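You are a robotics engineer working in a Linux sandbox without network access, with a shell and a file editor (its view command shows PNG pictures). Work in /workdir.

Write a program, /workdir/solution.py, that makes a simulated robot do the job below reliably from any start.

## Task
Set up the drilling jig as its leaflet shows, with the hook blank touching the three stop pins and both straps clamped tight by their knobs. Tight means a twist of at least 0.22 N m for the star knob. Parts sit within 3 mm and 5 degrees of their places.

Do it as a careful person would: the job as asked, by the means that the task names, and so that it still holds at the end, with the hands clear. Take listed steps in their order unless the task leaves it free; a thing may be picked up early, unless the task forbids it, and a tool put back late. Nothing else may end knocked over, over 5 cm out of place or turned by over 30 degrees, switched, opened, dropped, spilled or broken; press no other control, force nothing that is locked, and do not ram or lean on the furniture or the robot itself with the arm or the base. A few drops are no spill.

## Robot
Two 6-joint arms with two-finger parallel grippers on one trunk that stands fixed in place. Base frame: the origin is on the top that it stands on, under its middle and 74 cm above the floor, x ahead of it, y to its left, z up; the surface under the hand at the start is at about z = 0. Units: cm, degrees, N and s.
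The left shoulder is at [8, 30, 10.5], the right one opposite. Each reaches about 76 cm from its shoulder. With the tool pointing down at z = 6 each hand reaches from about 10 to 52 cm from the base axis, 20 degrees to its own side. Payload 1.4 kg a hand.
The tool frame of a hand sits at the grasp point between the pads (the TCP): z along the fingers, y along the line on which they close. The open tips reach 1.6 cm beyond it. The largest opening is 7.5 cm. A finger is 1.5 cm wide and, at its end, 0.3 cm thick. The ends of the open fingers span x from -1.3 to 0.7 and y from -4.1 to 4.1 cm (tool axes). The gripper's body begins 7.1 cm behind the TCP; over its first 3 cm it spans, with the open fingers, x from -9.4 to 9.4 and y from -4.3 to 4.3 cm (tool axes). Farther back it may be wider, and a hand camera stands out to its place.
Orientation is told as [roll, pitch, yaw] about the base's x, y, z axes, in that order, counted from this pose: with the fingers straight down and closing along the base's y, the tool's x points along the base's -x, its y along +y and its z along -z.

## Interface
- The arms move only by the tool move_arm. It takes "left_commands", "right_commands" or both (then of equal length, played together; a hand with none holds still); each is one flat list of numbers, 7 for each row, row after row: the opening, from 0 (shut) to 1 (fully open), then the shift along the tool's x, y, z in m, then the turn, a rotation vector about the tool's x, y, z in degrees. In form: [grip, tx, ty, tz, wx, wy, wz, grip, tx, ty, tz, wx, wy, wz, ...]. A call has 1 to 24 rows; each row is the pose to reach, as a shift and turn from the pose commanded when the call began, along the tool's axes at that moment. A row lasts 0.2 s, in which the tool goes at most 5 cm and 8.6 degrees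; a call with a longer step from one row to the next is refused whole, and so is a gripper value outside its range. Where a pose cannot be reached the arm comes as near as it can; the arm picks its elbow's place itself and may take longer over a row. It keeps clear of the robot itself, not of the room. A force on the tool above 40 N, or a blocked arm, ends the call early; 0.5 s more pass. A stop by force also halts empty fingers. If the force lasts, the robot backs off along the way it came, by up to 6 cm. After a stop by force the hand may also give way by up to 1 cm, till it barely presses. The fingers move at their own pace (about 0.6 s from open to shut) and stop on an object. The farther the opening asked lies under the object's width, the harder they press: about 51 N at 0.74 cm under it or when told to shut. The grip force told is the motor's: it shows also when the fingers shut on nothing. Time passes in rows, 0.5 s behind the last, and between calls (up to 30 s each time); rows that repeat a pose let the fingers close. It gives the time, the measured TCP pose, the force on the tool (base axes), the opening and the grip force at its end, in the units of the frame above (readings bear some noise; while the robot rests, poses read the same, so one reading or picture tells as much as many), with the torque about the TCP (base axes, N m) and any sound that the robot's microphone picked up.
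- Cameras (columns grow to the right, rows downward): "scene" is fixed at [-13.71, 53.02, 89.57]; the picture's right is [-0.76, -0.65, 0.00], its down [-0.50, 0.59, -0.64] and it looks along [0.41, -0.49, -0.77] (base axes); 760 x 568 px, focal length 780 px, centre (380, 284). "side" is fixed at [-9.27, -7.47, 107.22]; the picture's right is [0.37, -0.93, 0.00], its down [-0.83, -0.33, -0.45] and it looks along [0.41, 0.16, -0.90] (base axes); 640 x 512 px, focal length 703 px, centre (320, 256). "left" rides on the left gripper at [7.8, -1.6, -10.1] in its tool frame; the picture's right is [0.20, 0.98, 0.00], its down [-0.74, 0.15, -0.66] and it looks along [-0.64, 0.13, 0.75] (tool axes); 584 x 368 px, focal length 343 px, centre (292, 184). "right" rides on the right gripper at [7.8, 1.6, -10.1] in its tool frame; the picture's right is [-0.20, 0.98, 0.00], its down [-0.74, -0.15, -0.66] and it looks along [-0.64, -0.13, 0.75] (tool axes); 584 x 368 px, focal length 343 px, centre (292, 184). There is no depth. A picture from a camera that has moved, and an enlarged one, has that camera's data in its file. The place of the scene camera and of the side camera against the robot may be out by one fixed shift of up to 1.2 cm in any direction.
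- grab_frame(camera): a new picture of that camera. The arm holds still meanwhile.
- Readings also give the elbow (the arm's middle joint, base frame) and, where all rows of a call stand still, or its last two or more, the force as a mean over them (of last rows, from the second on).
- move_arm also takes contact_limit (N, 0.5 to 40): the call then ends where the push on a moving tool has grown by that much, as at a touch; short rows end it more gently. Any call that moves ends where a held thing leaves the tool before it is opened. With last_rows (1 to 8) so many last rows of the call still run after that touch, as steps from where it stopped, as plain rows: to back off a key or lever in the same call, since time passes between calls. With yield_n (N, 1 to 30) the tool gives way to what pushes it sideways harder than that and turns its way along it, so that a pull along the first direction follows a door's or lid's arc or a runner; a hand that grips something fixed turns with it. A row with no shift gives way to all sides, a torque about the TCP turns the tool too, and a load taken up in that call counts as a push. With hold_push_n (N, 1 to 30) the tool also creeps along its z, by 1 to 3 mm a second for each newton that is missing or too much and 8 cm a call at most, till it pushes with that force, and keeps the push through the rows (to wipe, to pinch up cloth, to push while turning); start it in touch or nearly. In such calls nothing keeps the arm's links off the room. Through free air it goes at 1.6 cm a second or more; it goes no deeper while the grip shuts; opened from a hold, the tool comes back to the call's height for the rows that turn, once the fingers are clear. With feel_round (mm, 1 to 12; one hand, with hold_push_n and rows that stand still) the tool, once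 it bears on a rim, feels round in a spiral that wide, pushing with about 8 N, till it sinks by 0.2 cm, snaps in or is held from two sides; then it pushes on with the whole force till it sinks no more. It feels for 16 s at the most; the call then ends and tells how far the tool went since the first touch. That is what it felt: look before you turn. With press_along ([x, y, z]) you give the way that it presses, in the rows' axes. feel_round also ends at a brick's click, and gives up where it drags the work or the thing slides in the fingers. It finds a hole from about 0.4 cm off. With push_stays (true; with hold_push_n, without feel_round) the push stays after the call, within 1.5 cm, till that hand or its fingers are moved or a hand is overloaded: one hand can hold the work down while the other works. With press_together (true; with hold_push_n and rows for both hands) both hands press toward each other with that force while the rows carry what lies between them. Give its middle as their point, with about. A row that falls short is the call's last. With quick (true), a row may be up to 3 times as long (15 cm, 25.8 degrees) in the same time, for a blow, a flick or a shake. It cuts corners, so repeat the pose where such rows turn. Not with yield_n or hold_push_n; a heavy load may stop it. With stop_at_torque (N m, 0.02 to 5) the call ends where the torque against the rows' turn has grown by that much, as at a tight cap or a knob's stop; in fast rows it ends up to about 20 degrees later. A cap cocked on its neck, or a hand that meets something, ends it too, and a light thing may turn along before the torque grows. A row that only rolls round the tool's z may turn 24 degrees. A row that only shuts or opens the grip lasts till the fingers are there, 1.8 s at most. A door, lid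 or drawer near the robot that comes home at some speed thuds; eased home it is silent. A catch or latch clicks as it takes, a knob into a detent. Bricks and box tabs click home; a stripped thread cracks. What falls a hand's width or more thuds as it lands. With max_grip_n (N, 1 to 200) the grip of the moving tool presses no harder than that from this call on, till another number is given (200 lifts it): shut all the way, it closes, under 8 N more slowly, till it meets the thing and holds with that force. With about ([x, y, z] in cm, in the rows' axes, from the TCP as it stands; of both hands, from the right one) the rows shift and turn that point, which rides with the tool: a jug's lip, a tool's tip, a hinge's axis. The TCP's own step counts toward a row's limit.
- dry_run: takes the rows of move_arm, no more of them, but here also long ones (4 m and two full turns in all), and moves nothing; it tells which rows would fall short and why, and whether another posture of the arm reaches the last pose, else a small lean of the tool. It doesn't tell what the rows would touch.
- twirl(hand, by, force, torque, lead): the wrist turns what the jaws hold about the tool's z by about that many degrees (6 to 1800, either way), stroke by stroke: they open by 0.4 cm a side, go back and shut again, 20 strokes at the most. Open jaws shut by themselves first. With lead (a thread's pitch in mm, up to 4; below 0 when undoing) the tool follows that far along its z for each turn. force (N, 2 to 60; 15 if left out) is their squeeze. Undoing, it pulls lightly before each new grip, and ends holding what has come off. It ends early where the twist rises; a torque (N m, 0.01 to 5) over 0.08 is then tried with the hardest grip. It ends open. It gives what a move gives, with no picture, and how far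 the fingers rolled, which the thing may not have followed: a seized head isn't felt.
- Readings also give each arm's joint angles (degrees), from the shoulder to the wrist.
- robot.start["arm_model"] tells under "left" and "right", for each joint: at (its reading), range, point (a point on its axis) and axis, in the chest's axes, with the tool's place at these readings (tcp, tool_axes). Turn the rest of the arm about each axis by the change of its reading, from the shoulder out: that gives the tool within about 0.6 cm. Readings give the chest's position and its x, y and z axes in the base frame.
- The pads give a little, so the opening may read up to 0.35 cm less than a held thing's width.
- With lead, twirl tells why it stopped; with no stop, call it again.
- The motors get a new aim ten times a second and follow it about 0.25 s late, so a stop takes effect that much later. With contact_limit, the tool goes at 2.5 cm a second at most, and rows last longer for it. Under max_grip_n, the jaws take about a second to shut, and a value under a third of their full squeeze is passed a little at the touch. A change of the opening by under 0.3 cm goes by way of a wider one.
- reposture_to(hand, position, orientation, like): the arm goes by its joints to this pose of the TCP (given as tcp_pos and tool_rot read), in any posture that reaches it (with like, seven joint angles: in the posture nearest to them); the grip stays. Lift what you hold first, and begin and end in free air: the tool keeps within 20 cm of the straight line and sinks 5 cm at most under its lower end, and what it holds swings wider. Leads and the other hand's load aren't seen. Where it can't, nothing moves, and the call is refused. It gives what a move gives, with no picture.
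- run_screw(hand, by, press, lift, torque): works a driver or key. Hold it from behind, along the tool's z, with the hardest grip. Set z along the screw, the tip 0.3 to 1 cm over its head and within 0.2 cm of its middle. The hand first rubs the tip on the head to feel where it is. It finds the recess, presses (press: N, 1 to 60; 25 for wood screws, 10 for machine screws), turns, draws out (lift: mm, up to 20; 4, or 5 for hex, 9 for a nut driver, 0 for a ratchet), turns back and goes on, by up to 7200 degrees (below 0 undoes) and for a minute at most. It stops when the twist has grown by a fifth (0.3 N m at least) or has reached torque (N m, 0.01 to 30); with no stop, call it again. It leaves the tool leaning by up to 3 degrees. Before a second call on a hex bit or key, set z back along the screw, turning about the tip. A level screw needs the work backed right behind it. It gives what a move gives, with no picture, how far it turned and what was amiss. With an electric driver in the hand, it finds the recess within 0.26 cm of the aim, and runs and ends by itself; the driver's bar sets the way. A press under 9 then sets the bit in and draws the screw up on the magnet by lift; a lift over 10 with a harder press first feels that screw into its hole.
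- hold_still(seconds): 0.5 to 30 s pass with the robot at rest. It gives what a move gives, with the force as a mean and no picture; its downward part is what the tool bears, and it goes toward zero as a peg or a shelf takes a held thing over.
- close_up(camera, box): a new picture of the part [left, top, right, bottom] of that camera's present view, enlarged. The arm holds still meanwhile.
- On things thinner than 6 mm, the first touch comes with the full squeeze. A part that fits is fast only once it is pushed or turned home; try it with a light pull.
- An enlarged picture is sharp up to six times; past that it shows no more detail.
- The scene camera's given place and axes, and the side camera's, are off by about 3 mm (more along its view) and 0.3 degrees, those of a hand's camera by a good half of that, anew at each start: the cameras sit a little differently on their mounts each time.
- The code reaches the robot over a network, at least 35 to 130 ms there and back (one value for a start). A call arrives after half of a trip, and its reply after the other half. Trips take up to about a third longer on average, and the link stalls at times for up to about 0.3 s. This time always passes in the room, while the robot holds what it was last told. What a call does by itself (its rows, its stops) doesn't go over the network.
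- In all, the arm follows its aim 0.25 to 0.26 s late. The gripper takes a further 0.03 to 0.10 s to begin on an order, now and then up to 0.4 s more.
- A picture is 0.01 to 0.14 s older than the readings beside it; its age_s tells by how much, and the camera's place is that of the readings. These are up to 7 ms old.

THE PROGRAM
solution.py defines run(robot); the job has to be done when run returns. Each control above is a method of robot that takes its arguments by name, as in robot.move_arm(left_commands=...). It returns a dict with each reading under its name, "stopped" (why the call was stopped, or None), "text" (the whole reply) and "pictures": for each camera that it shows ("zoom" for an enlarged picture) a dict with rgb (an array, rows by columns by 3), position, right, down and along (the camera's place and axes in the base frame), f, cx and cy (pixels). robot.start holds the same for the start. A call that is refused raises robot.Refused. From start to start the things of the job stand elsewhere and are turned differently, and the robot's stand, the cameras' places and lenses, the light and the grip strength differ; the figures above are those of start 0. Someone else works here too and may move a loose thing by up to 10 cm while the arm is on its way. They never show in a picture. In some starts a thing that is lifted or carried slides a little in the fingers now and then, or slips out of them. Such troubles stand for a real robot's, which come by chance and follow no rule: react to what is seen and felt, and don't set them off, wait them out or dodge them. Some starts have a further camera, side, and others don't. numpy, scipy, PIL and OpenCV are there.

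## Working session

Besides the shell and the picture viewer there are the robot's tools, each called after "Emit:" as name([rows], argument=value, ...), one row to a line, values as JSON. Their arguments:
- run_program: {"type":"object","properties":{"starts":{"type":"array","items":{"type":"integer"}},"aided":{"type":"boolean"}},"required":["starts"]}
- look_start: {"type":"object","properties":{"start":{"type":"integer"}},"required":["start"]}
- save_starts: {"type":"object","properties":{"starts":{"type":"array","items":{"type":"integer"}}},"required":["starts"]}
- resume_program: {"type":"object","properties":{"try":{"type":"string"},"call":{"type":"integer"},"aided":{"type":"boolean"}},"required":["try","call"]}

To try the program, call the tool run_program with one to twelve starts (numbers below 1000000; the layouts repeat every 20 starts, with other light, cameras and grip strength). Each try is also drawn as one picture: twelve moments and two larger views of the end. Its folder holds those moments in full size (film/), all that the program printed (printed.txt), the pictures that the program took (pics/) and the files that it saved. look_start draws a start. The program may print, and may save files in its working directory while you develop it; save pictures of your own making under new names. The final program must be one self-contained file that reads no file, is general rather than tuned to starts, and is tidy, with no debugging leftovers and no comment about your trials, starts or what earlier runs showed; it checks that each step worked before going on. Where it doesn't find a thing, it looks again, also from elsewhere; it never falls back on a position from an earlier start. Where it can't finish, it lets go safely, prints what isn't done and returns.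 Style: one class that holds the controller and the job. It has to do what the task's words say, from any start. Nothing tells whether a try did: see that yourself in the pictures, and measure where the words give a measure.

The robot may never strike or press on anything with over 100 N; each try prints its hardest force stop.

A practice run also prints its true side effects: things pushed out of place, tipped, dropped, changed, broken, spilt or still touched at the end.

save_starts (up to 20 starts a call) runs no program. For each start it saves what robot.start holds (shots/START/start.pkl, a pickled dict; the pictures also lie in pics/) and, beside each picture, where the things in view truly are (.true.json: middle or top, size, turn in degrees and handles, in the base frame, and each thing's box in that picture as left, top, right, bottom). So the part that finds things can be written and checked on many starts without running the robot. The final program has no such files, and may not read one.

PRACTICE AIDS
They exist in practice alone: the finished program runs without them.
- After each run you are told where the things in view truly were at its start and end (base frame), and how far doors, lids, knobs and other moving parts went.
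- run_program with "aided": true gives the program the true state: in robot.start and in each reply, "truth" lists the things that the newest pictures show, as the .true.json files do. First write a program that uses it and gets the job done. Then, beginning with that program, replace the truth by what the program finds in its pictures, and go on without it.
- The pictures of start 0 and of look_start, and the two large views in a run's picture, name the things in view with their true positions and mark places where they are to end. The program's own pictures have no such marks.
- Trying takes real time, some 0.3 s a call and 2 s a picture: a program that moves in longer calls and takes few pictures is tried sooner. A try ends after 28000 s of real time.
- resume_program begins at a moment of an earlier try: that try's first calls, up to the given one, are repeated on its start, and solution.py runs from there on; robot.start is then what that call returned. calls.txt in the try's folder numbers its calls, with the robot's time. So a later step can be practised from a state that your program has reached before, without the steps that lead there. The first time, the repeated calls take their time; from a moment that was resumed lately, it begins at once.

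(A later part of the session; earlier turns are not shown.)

```bash
cd /workdir; cut -c1-210 runs/008_start0/printed.txt | head -120
```

```text
4|0s == pin
16|21s brought left w 0.89 [-0.20 0.00 4.02] [0.02 -0.28 -0.10]
17|21s       at [0.19 -0.02 2.27 -0.14 -0.08 0.22] F [ 0.6 -1.2 -0.2] [-0.04  0.05 -0.01] lag [-0.08 0.07 -0.10] sup 0.81 0.69
24|26s       at [0.11 -0.20 1.42 -0.52 -0.45 -0.07] F [ 0.6 -1.6  1. ] [ 0.03 -0.01 -0.02] lag [-0.08 0.04 -0.25] sup 0.82 0.71
27|28s       at [0.00 -0.04 1.38 0.03 -0.12 -0.09] F [-2.1  2.6 -1.1] [-0.02  0.02  0.01] lag [0.08 -0.04 -0.30] sup 0.82 0.61
29|30s       at [0.09 -0.15 1.18 -0.18 -0.36 -0.08] F [ 3.3 -5.   4.4] [0.03 0.   0.03] lag [-0.18 0.18 -0.82] sup 0.82 0.61
31|31s       at [0.10 -0.15 1.19 -0.32 -0.54 -0.08] F [ 3.3 -5.3  5.1] [ 0.   -0.04  0.02] lag [-0.25 0.32 -0.90] sup 0.82 0.61
33|32s       at [0.09 -0.14 1.18 -0.60 -0.58 -0.07] F [ 2.4 -4.3  5.3] [-0.03 -0.06  0.01] lag [-0.34 0.44 -0.95] sup 0.82 0.58
35|34s       at [0.09 -0.15 1.19 -0.66 -0.65 -0.06] F [ 2.  -2.6  5. ] [-0.04 -0.03  0.03] lag [-0.39 0.58 -1.02] sup 0.82 0.62
37|35s       at [0.09 -0.14 1.18 -0.65 -0.68 0.00] F [ 1.9 -1.7  5.4] [-0.09 -0.1  -0.07] lag [-0.47 0.70 -1.07] sup 0.82 0.61
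40|37s       at [0.08 -0.16 1.63 -0.75 -0.25 -0.01] F [-3.2  3.2 -2.3] [-0.05  0.    0.02] lag [-0.02 0.08 0.24] sup 0.82 0.73
42|38s       at [0.14 0.06 1.41 -0.04 -0.40 -0.02] F [-2.8  3.2 -1.9] [-0.03  0.03  0.  ] lag [-0.03 0.09 -0.28] sup 0.81 0.63
45|39s       at [-0.10 0.13 1.25 1.83 1.07 0.08] F [-2.4  3.3 -2.3] [ 0.02 -0.04  0.  ] lag [0.03 0.02 -0.24] sup 0.82 0.68
47|41s       at [-0.07 0.11 1.16 1.80 0.93 0.10] F [ 3.2 -4.3  0. ] [0.08 0.01 0.  ] lag [-0.05 -0.05 0.22] sup 0.82 0.69
51|44s       at [0.04 -0.13 1.15 -0.63 -0.49 0.08] F [ 2.2 -3.2  5.4] [ 0.01  0.01 -0.07] lag [-0.08 0.08 -0.78] sup 0.82 0.52
53|45s       at [0.04 -0.14 1.16 -1.12 -0.67 0.06] F [ 1.5 -1.9  4.3] [-0.07 -0.01  0.07] lag [-0.14 0.16 -0.84] sup 0.82 0.51
55|46s       at [0.04 -0.14 1.17 -1.03 -0.52 0.06] F [-1.9  2.8  1.9] [-0.06 -0.04  0.  ] lag [-0.19 0.30 -0.89] sup 0.82 0.56
57|48s       at [0.04 -0.15 1.18 -0.86 -0.38 0.09] F [-2.5  3.4  1.8] [-0.05 -0.07  0.02] lag [-0.23 0.41 -0.97] sup 0.82 0.58
59|49s       at [0.05 -0.15 1.18 -0.97 -0.45 0.08] F [-1.2  2.2  3. ] [-0.06 -0.01  0.  ] lag [-0.28 0.55 -1.03] sup 0.82 0.59
62|51s       at [-0.13 0.13 1.25 0.24 0.26 0.13] F [-0.2 -0.8 -2.4] [-0.05  0.   -0.04] lag [0.10 0.02 0.31] sup 0.81 0.70
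66|54s       at [-0.02 -0.05 1.42 -0.16 0.31 -0.25] F [ 0.5 -0.9  1.3] [ 0.06 -0.02  0.06] lag [-0.08 0.09 -0.37] sup 0.82 0.56
68|55s       at [0.02 -0.03 1.38 -0.12 0.20 -0.07] F [-3.4  3.2 -2.3] [ 0.    0.01 -0.01] lag [0.08 0.10 -0.26] sup 0.82 0.55
75|60s       at [0.36 -0.15 1.42 -0.17 -0.66 0.27] F [ 0.9 -0.1  0.3] [ 0.03  0.02 -0.02] lag [-0.03 0.24 -0.26] sup 0.82 0.49
79|63s       at [0.13 -0.07 1.18 -0.16 -0.09 -0.02] F [-0.9  1.7  2.6] [-0.06 -0.02 -0.01] lag [0.04 0.13 -0.84] sup 0.82 0.57
81|64s       at [0.13 -0.07 1.18 -0.21 -0.11 -0.01] F [ 1.9 -1.1  5.3] [ 0.03  0.07 -0.02] lag [0.05 0.21 -0.90] sup 0.82 0.56
83|65s       at [0.13 -0.07 1.19 -0.30 -0.17 -0.02] F [ 2.  -2.9  5.2] [-0.03  0.   -0.02] lag [0.01 0.25 -0.98] sup 0.82 0.56
85|67s       at [0.13 -0.06 1.19 -0.30 -0.20 -0.02] F [-0.8 -0.6  4.9] [-0.07  0.01 -0.02] lag [0.02 0.30 -1.04] sup 0.82 0.56
87|68s       at [0.13 -0.05 1.19 -0.36 -0.24 -0.03] F [ 0.9 -2.5  5.6] [0.   0.03 0.01] lag [0.00 0.35 -1.11] sup 0.82 0.57
90|70s       at [0.15 -0.10 1.64 -0.34 -0.16 -0.06] F [-3.1  4.9 -2.4] [-0.04 -0.05  0.  ] lag [0.06 0.00 0.31] sup 0.82 0.51
97|75s       at [-0.11 0.12 1.18 -0.19 -0.21 0.05] F [-0.9  2.2 -0.7] [ 0.01  0.01 -0.04] lag [0.05 -0.05 0.14] sup 0.82 0.72
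104|80s       at [-0.12 -0.25 1.28 -0.72 -0.26 -0.23] F [ 2.5 -3.7  1.4] [0.02 0.03 0.01] lag [-0.05 0.14 0.04] sup 0.82 0.59
108|83s       at [-0.16 -0.06 1.29 -0.20 -0.11 -0.06] F [-0.4  0.6 -0.6] [-0.01  0.01  0.02] lag [0.09 0.05 -0.04] sup 0.81 0.62
114|88s       at [-0.13 0.07 1.20 0.86 0.38 -0.02] F [ 2.2 -2.9  5.2] [-0.01  0.04  0.  ] lag [0.00 0.09 -0.83] sup 0.82 0.62
116|89s       at [-0.13 0.11 1.21 1.04 0.24 0.03] F [ 2.5 -3.5  5. ] [ 0.02  0.01 -0.02] lag [0.01 0.01 -0.90] sup 0.82 0.67
118|90s       at [-0.13 0.13 1.21 0.67 -0.23 0.17] F [ 3.  -3.2  5.3] [ 0.03  0.04 -0.02] lag [0.10 -0.09 -0.98] sup 0.81 0.69
120|91s       at [-0.13 0.13 1.21 0.64 -0.27 0.17] F [ 1.8 -2.7  5.7] [0.03 0.01 0.  ] lag [0.05 -0.25 -1.04] sup 0.82 0.70
122|92s       at [-0.13 0.13 1.22 0.43 -0.50 0.19] F [ 1.  -0.7  4.6] [ 0.04 -0.05 -0.04] lag [0.11 -0.36 -1.10] sup 0.81 0.69
125|94s       at [-0.29 0.28 1.32 -1.31 -1.10 0.14] F [ 0.3 -0.4 -1.9] [ 0.   -0.01  0.  ] lag [0.05 -0.04 0.29] sup 0.81 0.72
131|99s       at [-0.15 0.12 1.27 0.55 0.27 -0.12] F [-3.1  3.6 -0.7] [-0.02 -0.01  0.04] lag [0.01 -0.03 -0.04] sup 0.81 0.67
138|104s       at [-0.06 0.15 1.20 0.06 0.33 -0.01] F [-0.5  1.  -2.5] [ 0.04  0.01 -0.04] lag [0.00 -0.10 0.27] sup 0.82 0.71
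140|106s       at [-0.07 0.12 1.15 -0.26 0.09 -0.01] F [ 0.9 -2.8  3.3] [ 0.01 -0.05 -0.01] lag [0.07 0.05 -0.53] sup 0.82 0.73
142|107s       at [-0.07 0.12 1.15 -0.37 0.01 -0.02] F [-0.1 -1.   2. ] [ 0.06  0.02 -0.03] lag [0.14 0.05 -0.59] sup 0.82 0.72
144|108s       at [-0.07 0.14 0.99 -0.27 -0.06 0.33] F [ 1.  -2.5  1.7] [0.05 0.07 0.02] lag [0.17 0.04 -0.49] sup 0.82 0.73
146|109s       at [-0.07 0.15 0.98 -0.20 -0.06 0.33] F [ 0.6 -1.1  1.3] [0.05 0.08 0.06] lag [0.25 0.03 -0.55] sup 0.82 0.74
148|110s       at [-0.07 0.15 0.88 -0.09 0.07 0.22] F [-1.4  2.  -0.3] [0.01 0.06 0.03] lag [0.34 0.01 -0.52] sup 0.82 0.75
148|110s entered
150|112s       at [-0.07 0.10 0.07 -0.46 -0.03 0.24] F [ 1.  -0.9  3.5] [0.01 0.02 0.01] lag [-0.00 0.08 -0.93] sup 0.82 0.80
152|113s       at [-0.06 0.11 0.07 -0.55 -0.03 0.23] F [ 2.4 -2.9  6. ] [0.06 0.02 0.03] lag [-0.04 0.06 -1.22] sup 0.82 0.80
154|115s       at [-0.06 0.10 0.07 -0.61 -0.03 0.26] F [ 0.8 -2.6  6.2] [ 0.02  0.05 -0.01] lag [-0.01 0.11 -1.50] sup 0.82 0.81
156|116s       at [-0.05 0.11 0.07 -0.80 -0.23 0.25] F [ 1.9 -2.6  8.2] [-0.01  0.06  0.03] lag [-0.01 0.08 -1.79] sup 0.82 0.85
161|120s RESULT pin [-0.04 0.07 0.08 -0.25 0.03 0.26] 0.64 ([26.5, 0.0, 3.9], -135.0, 0, [1.6, 6.1])
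161|120s == pin
172|136s brought left w 0.9 [-0.09 0.01 4.14] [0.06 0.41 -0.01]
173|136s       at [0.25 0.04 2.76 -0.55 -0.15 0.54] F [ 0.8  0.4 -1. ] [-0.06  0.09  0.02] lag [-0.06 0.03 -0.20] sup 0.75 0.63
176|138s       at [-0.13 0.09 1.24 1.12 1.28 -0.11] F [-0.3  0.1  1.8] [0.01 0.07 0.01] lag [0.05 0.09 -0.14] sup 0.75 0.70
180|141s       at [0.01 -0.07 1.30 -0.53 -0.25 -0.22] F [ 3.4 -3.2  1.1] [ 0.06  0.06 -0.02] lag [-0.04 0.10 0.06] sup 0.75 0.59
181|141s       at [0.07 -0.11 1.30 -1.14 -0.89 -0.23] F [ 3.4 -3.2  1.1] [ 0.06  0.06 -0.02] lag [-0.04 0.10 0.06] sup 0.75 0.60
185|144s       at [0.28 -0.28 1.17 -0.38 -0.52 -0.00] F [ 1.5 -1.8  5.3] [-0.05  0.    0.  ] lag [-0.25 0.29 -0.72] sup 0.75 0.64
187|146s       at [0.29 -0.27 1.17 -0.64 -0.69 -0.10] F [ 1.1 -1.1  4.5] [-0.03 -0.03  0.05] lag [-0.52 0.52 -0.78] sup 0.75 0.64
189|147s       at [0.28 -0.27 1.17 -1.00 -1.03 -0.10] F [ 2.9 -4.2  6.7] [-0.01 -0.07 -0.01] lag [-0.75 0.75 -0.86] sup 0.75 0.61
191|148s       at [0.27 -0.26 1.18 -1.02 -1.03 -0.09] F [ 1.8 -0.2  5.5] [-0.08 -0.03  0.  ] lag [-0.94 1.01 -0.90] sup 0.75 0.61
193|149s       at [-0.07 0.07 1.08 -0.13 -0.27 -0.09] F [-1.3  1.8  3.2] [-0.1  -0.05  0.02] lag [-1.07 1.12 -0.95] sup 0.74 0.71
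196|151s       at [0.04 -0.09 1.66 0.29 0.13 -0.11] F [-3.   4.7 -1.8] [-0.06 -0.02 -0.06] lag [0.02 0.03 0.11] sup 0.75 0.69
200|154s       at [-0.14 -0.01 1.19 0.61 0.86 -0.21] F [ 0.1 -2.2 -0.1] [ 0.01 -0.01  0.01] lag [0.02 -0.04 0.32] sup 0.75 0.66
207|159s       at [-0.15 0.10 1.29 1.65 1.68 -0.13] F [-0.5  0.4 -2.6] [ 0.01 -0.02  0.04] lag [-0.05 -0.14 0.11] sup 0.74 0.64
210|161s       at [-0.01 -0.05 1.32 -0.51 -0.15 -0.16] F [ 1.  -2.   0.6] [ 0.02 -0.01  0.  ] lag [-0.10 -0.06 -0.03] sup 0.75 0.51
212|163s       at [-0.06 0.09 1.13 0.58 0.86 0.16] F [ 1.  -1.5  3.7] [0.   0.02 0.  ] lag [0.01 0.08 -0.66] sup 0.75 0.65
214|164s       at [-0.09 0.10 1.14 0.60 1.17 0.15] F [ 1.6 -2.1  4.4] [-0.02  0.08 -0.03] lag [0.07 -0.01 -0.74] sup 0.75 0.68
216|165s       at [-0.09 0.10 1.13 -0.04 0.64 0.15] F [ 2.5 -1.8  5.5] [0.05 0.11 0.02] lag [0.24 -0.13 -0.81] sup 0.75 0.70
218|166s       at [-0.09 0.10 1.13 -0.03 0.39 0.09] F [-1.1  0.6  4.6] [-0.03  0.05 -0.01] lag [0.33 -0.23 -0.86] sup 0.75 0.70
220|168s       at [-0.09 0.10 1.14 0.37 0.12 -0.01] F [0.  0.9 4.5] [-0.02  0.08  0.  ] lag [0.46 -0.28 -0.93] sup 0.75 0.69
223|170s       at [-0.39 0.40 1.25 0.80 0.69 -0.01] F [ 0.   0.1 -1.7] [ 0.    0.03 -0.03] lag [0.07 -0.10 0.31] sup 0.75 0.47
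229|174s       at [0.13 -0.10 1.35 -0.18 -0.32 -0.28] F [-1.   1.9  0. ] [-0.01 -0.01 -0.01] lag [-0.10 0.14 -0.19] sup 0.75 0.49
234|178s       at [0.08 -0.02 1.35 0.14 -0.03 -0.37] F [-0.9  0.8 -0.6] [ 0.03 -0.01  0.03] lag [-0.03 -0.04 -0.12] sup 0.75 0.49
236|179s       at [0.32 -0.25 1.19 -0.32 -0.59 -0.11] F [ 1.8 -1.6  4.2] [-0.02 -0.03  0.01] lag [-0.20 0.25 -0.77] sup 0.75 0.47
238|180s       at [0.32 -0.25 1.19 -0.70 -0.58 0.12] F [ 1.5 -2.9  5.6] [ 0.   -0.03 -0.04] lag [-0.39 0.46 -0.83] sup 0.75 0.48
240|182s       at [0.33 -0.24 1.19 -0.84 -0.83 0.11] F [-1.5 -0.1  3.9] [-0.07 -0.06  0.  ] lag [-0.57 0.68 -0.87] sup 0.74 0.47
242|183s       at [0.32 -0.23 1.20 -0.92 -0.99 0.12] F [-0.4  0.   4.4] [-0.1  -0.02  0.03] lag [-0.74 0.88 -0.93] sup 0.74 0.48
244|184s       at [0.15 -0.00 1.18 -0.70 -0.53 0.18] F [ 0.2 -0.8  4.2] [-0.06 -0.05 -0.01] lag [-0.78 0.86 -0.97] sup 0.75 0.48
247|186s       at [-0.05 0.18 1.67 0.13 0.31 0.22] F [-1.   2.2 -2.3] [ 0.    0.   -0.01] lag [0.07 0.02 0.12] sup 0.74 0.53
251|189s       at [-0.19 0.15 1.36 1.30 1.49 -0.03] F [ 1.2 -1.2  0. ] [0.01 0.03 0.01] lag [-0.02 0.00 -0.13] sup 0.75 0.63
255|192s       at [-0.17 0.08 1.24 0.81 0.13 -0.17] F [-1.9  2.9 -2.1] [-0.05 -0.02  0.  ] lag [0.02 -0.02 0.05] sup 0.74 0.56
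259|194s       at [-0.21 0.09 1.29 0.84 0.19 -0.13] F [ 0.1  0.6 -1.7] [-0.03 -0.01  0.  ] lag [-0.05 0.04 -0.00] sup 0.74 0.51
267|201s       at [-0.14 0.06 1.18 0.41 0.03 -0.10] F [ 2.3 -2.5  5.4] [-0.03  0.07 -0.02] lag [-0.06 -0.02 -0.72] sup 0.74 0.49
269|202s       at [-0.15 0.08 1.19 0.61 0.01 -0.08] F [ 2.  -1.3  5.3] [-0.01  0.07  0.03] lag [-0.02 -0.05 -0.80] sup 0.75 0.51
271|203s       at [-0.15 0.09 1.19 0.39 -0.28 0.10] F [ 0.2 -0.9  5. ] [ 0.05  0.04 -0.01] lag [0.06 -0.11 -0.86] sup 0.75 0.53
273|205s       at [-0.15 0.09 1.20 0.42 -0.33 0.09] F [ 1.  -0.3  5.4] [ 0.04  0.07 -0.05] lag [0.08 -0.20 -0.93] sup 0.74 0.53
275|206s       at [-0.16 0.09 1.21 0.30 -0.15 0.02] F [-0.8  0.8  4. ] [ 0.09  0.02 -0.02] lag [0.09 -0.29 -1.00] sup 0.74 0.53
278|208s       at [-0.35 0.28 1.55 -1.05 -1.27 0.05] F [ 0.7 -0.8 -3.2] [-0.04 -0.04  0.01] lag [0.01 -0.15 0.03] sup 0.74 0.64
285|214s       at [-0.16 0.15 1.37 0.90 1.68 -0.01] F [ 0.3 -0.7  0.7] [-0.02  0.02 -0.07] lag [-0.06 0.09 -0.10] sup 0.75 0.46
287|215s       at [-0.14 0.14 1.22 -0.27 0.97 0.11] F [ 1.8 -2.6  0.6] [-0.01  0.04 -0.04] lag [0.01 0.02 0.08] sup 0.75 0.61
289|216s       at [0.07 0.20 1.23 -0.30 -0.29 -0.01] F [ 2.5 -1.6  0.4] [0.03 0.08 0.  ] lag [0.04 -0.05 0.19] sup 0.75 0.41
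297|222s       at [0.28 -0.14 1.24 -0.77 -0.84 0.05] F [ 0.5 -2.1  5.3] [0.02 0.06 0.06] lag [-0.17 0.34 -0.77] sup 0.75 0.40
299|224s       at [0.29 -0.15 1.25 -1.03 -1.00 0.04] F [ 0.6 -1.1  5.4] [0.   0.02 0.01] lag [-0.43 0.61 -0.84] sup 0.75 0.41
301|225s       at [0.30 -0.14 1.26 -1.13 -1.12 0.04] F [ 0.8 -1.1  5.1] [-0.06 -0.02  0.02] lag [-0.71 0.87 -0.89] sup 0.75 0.41
303|226s       at [0.29 -0.15 1.27 -1.37 -1.23 -0.03] F [0.3 0.6 4.2] [-0.09 -0.07 -0.03] lag [-0.98 1.10 -0.95] sup 0.75 0.41
305|227s       at [-0.26 0.48 1.23 0.20 -0.08 -0.06] F [-1.1  2.7  2.6] [-0.04 -0.06 -0.04] lag [-0.80 0.94 -0.95] sup 0.74 0.41
308|229s       at [-0.30 0.32 1.59 -0.41 -0.48 -0.08] F [-1.3  0.6 -3.3] [-0.07  0.02  0.01] lag [0.06 -0.02 0.31] sup 0.74 0.57
315|235s       at [0.14 -0.15 1.37 -0.10 -0.28 0.01] F [ 0.7 -0.4  0.7] [-0.01  0.03  0.02] lag [-0.19 0.10 -0.04] sup 0.75 0.46
318|237s       at [-0.01 -0.09 1.29 0.55 0.14 -0.01] F [-1.4  1.5 -0.2] [-0.03 -0.03 -0.01] lag [-0.02 -0.00 -0.08] sup 0.75 0.51
320|238s       at [-0.01 -0.10 1.29 0.54 0.10 -0.02] F [ 2.1 -2.8  4.4] [ 0.03 -0.02 -0.01] lag [-0.02 0.01 -0.52] sup 0.75 0.51
322|239s       at [-0.03 -0.09 1.28 0.02 -0.37 -0.01] F [ 0.2 -0.8  4.7] [ 0.04 -0.03  0.03] lag [0.01 -0.10 -0.58] sup 0.75 0.50
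324|241s       at [-0.05 -0.09 1.29 0.05 -0.33 0.01] F [0.5 0.6 5.6] [ 0.08  0.03 -0.05] lag [0.09 -0.08 -0.67] sup 0.75 0.49
326|242s       at [-0.05 -0.09 1.29 -0.15 -0.05 0.03] F [-0.8 -1.   4.9] [ 0.06 -0.03 -0.01] lag [0.07 -0.21 -0.73] sup 0.75 0.50
328|243s       at [-0.05 -0.09 1.29 -0.17 -0.06 0.04] F [-1.5  1.9  4.4] [ 0.05 -0.06  0.01] lag [0.10 -0.26 -0.79] sup 0.74 0.50
331|245s       at [-0.28 0.18 1.47 1.23 1.04 0.05] F [ 1.4  0.1 -1.8] [-0.04 -0.02 -0.03] lag [0.08 -0.06 0.31] sup 0.75 0.66
336|249s       at [0.13 0.17 1.32 -0.31 0.11 -0.00] F [-1.6  0.8 -1.9] [-0.02 -0.02  0.01] lag [-0.07 -0.14 0.00] sup 0.74 0.48
338|251s       at [0.14 0.14 1.30 -0.13 0.40 0.31] F [ 1.7 -1.4  6.1] [-0.05  0.01 -0.03] lag [-0.03 0.04 -0.83] sup 0.74 0.46
340|252s       at [0.12 0.15 1.30 0.01 0.55 0.23] F [ 2.  -1.4  6.7] [0.01 0.02 0.01] lag [-0.01 0.06 -0.91] sup 0.74 0.48
342|253s       at [0.10 0.16 1.30 -0.03 0.01 -0.04] F [ 2.1 -1.8  6.6] [ 0.01  0.08 -0.05] lag [0.09 0.10 -0.98] sup 0.74 0.49
344|254s       at [0.09 0.16 1.30 -0.04 0.10 -0.04] F [0.  0.5 6.4] [-0.05  0.02 -0.01] lag [0.11 0.08 -1.03] sup 0.74 0.49
346|256s       at [0.08 0.16 1.31 -0.12 0.16 -0.05] F [ 0.4 -0.8  7.3] [-0.04  0.05  0.  ] lag [0.16 0.05 -1.10] sup 0.74 0.49
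349|258s       at [-0.10 0.35 1.51 0.08 0.31 -0.07] F [-2.2  1.5 -3.1] [-0.06 -0.03  0.02] lag [0.09 -0.10 0.30] sup 0.74 0.44
356|263s       at [-0.19 -0.12 1.34 0.05 -0.23 -0.04] F [-0.8 -0.3  0.2] [0.05 0.03 0.01] lag [-0.02 0.02 -0.10] sup 0.74 0.45
358|264s       at [-0.15 -0.16 1.32 0.01 -0.32 -0.13] F [ 0.4 -0.3  5.6] [0.05 0.03 0.02] lag [-0.03 0.05 -0.90] sup 0.74 0.47
360|266s       at [-0.15 -0.15 1.32 0.04 -0.31 -0.13] F [ 0.1 -0.4  5.3] [ 0.08 -0.01  0.06] lag [-0.09 0.02 -0.96] sup 0.74 0.47
362|267s       at [-0.15 -0.15 1.33 0.04 -0.31 -0.01] F [-1.5  0.9  5.4] [ 0.02  0.   -0.02] lag [-0.09 0.02 -1.03] sup 0.73 0.46
364|268s       at [-0.13 -0.15 1.32 -0.21 -0.22 -0.02] F [-1.5  1.3  4.7] [ 0.05 -0.03  0.03] lag [-0.11 0.03 -1.07] sup 0.74 0.47
366|270s       at [-0.13 -0.16 1.33 -0.26 -0.27 -0.02] F [-0.1 -2.7  6.8] [0.1  0.   0.05] lag [-0.14 0.03 -1.14] sup 0.74 0.48
369|272s       at [-0.27 0.01 1.72 0.39 0.25 -0.01] F [ 0.8 -2.1  0.2] [-0.02  0.09 -0.06] lag [0.09 -0.14 0.22] sup 0.74 0.47
```

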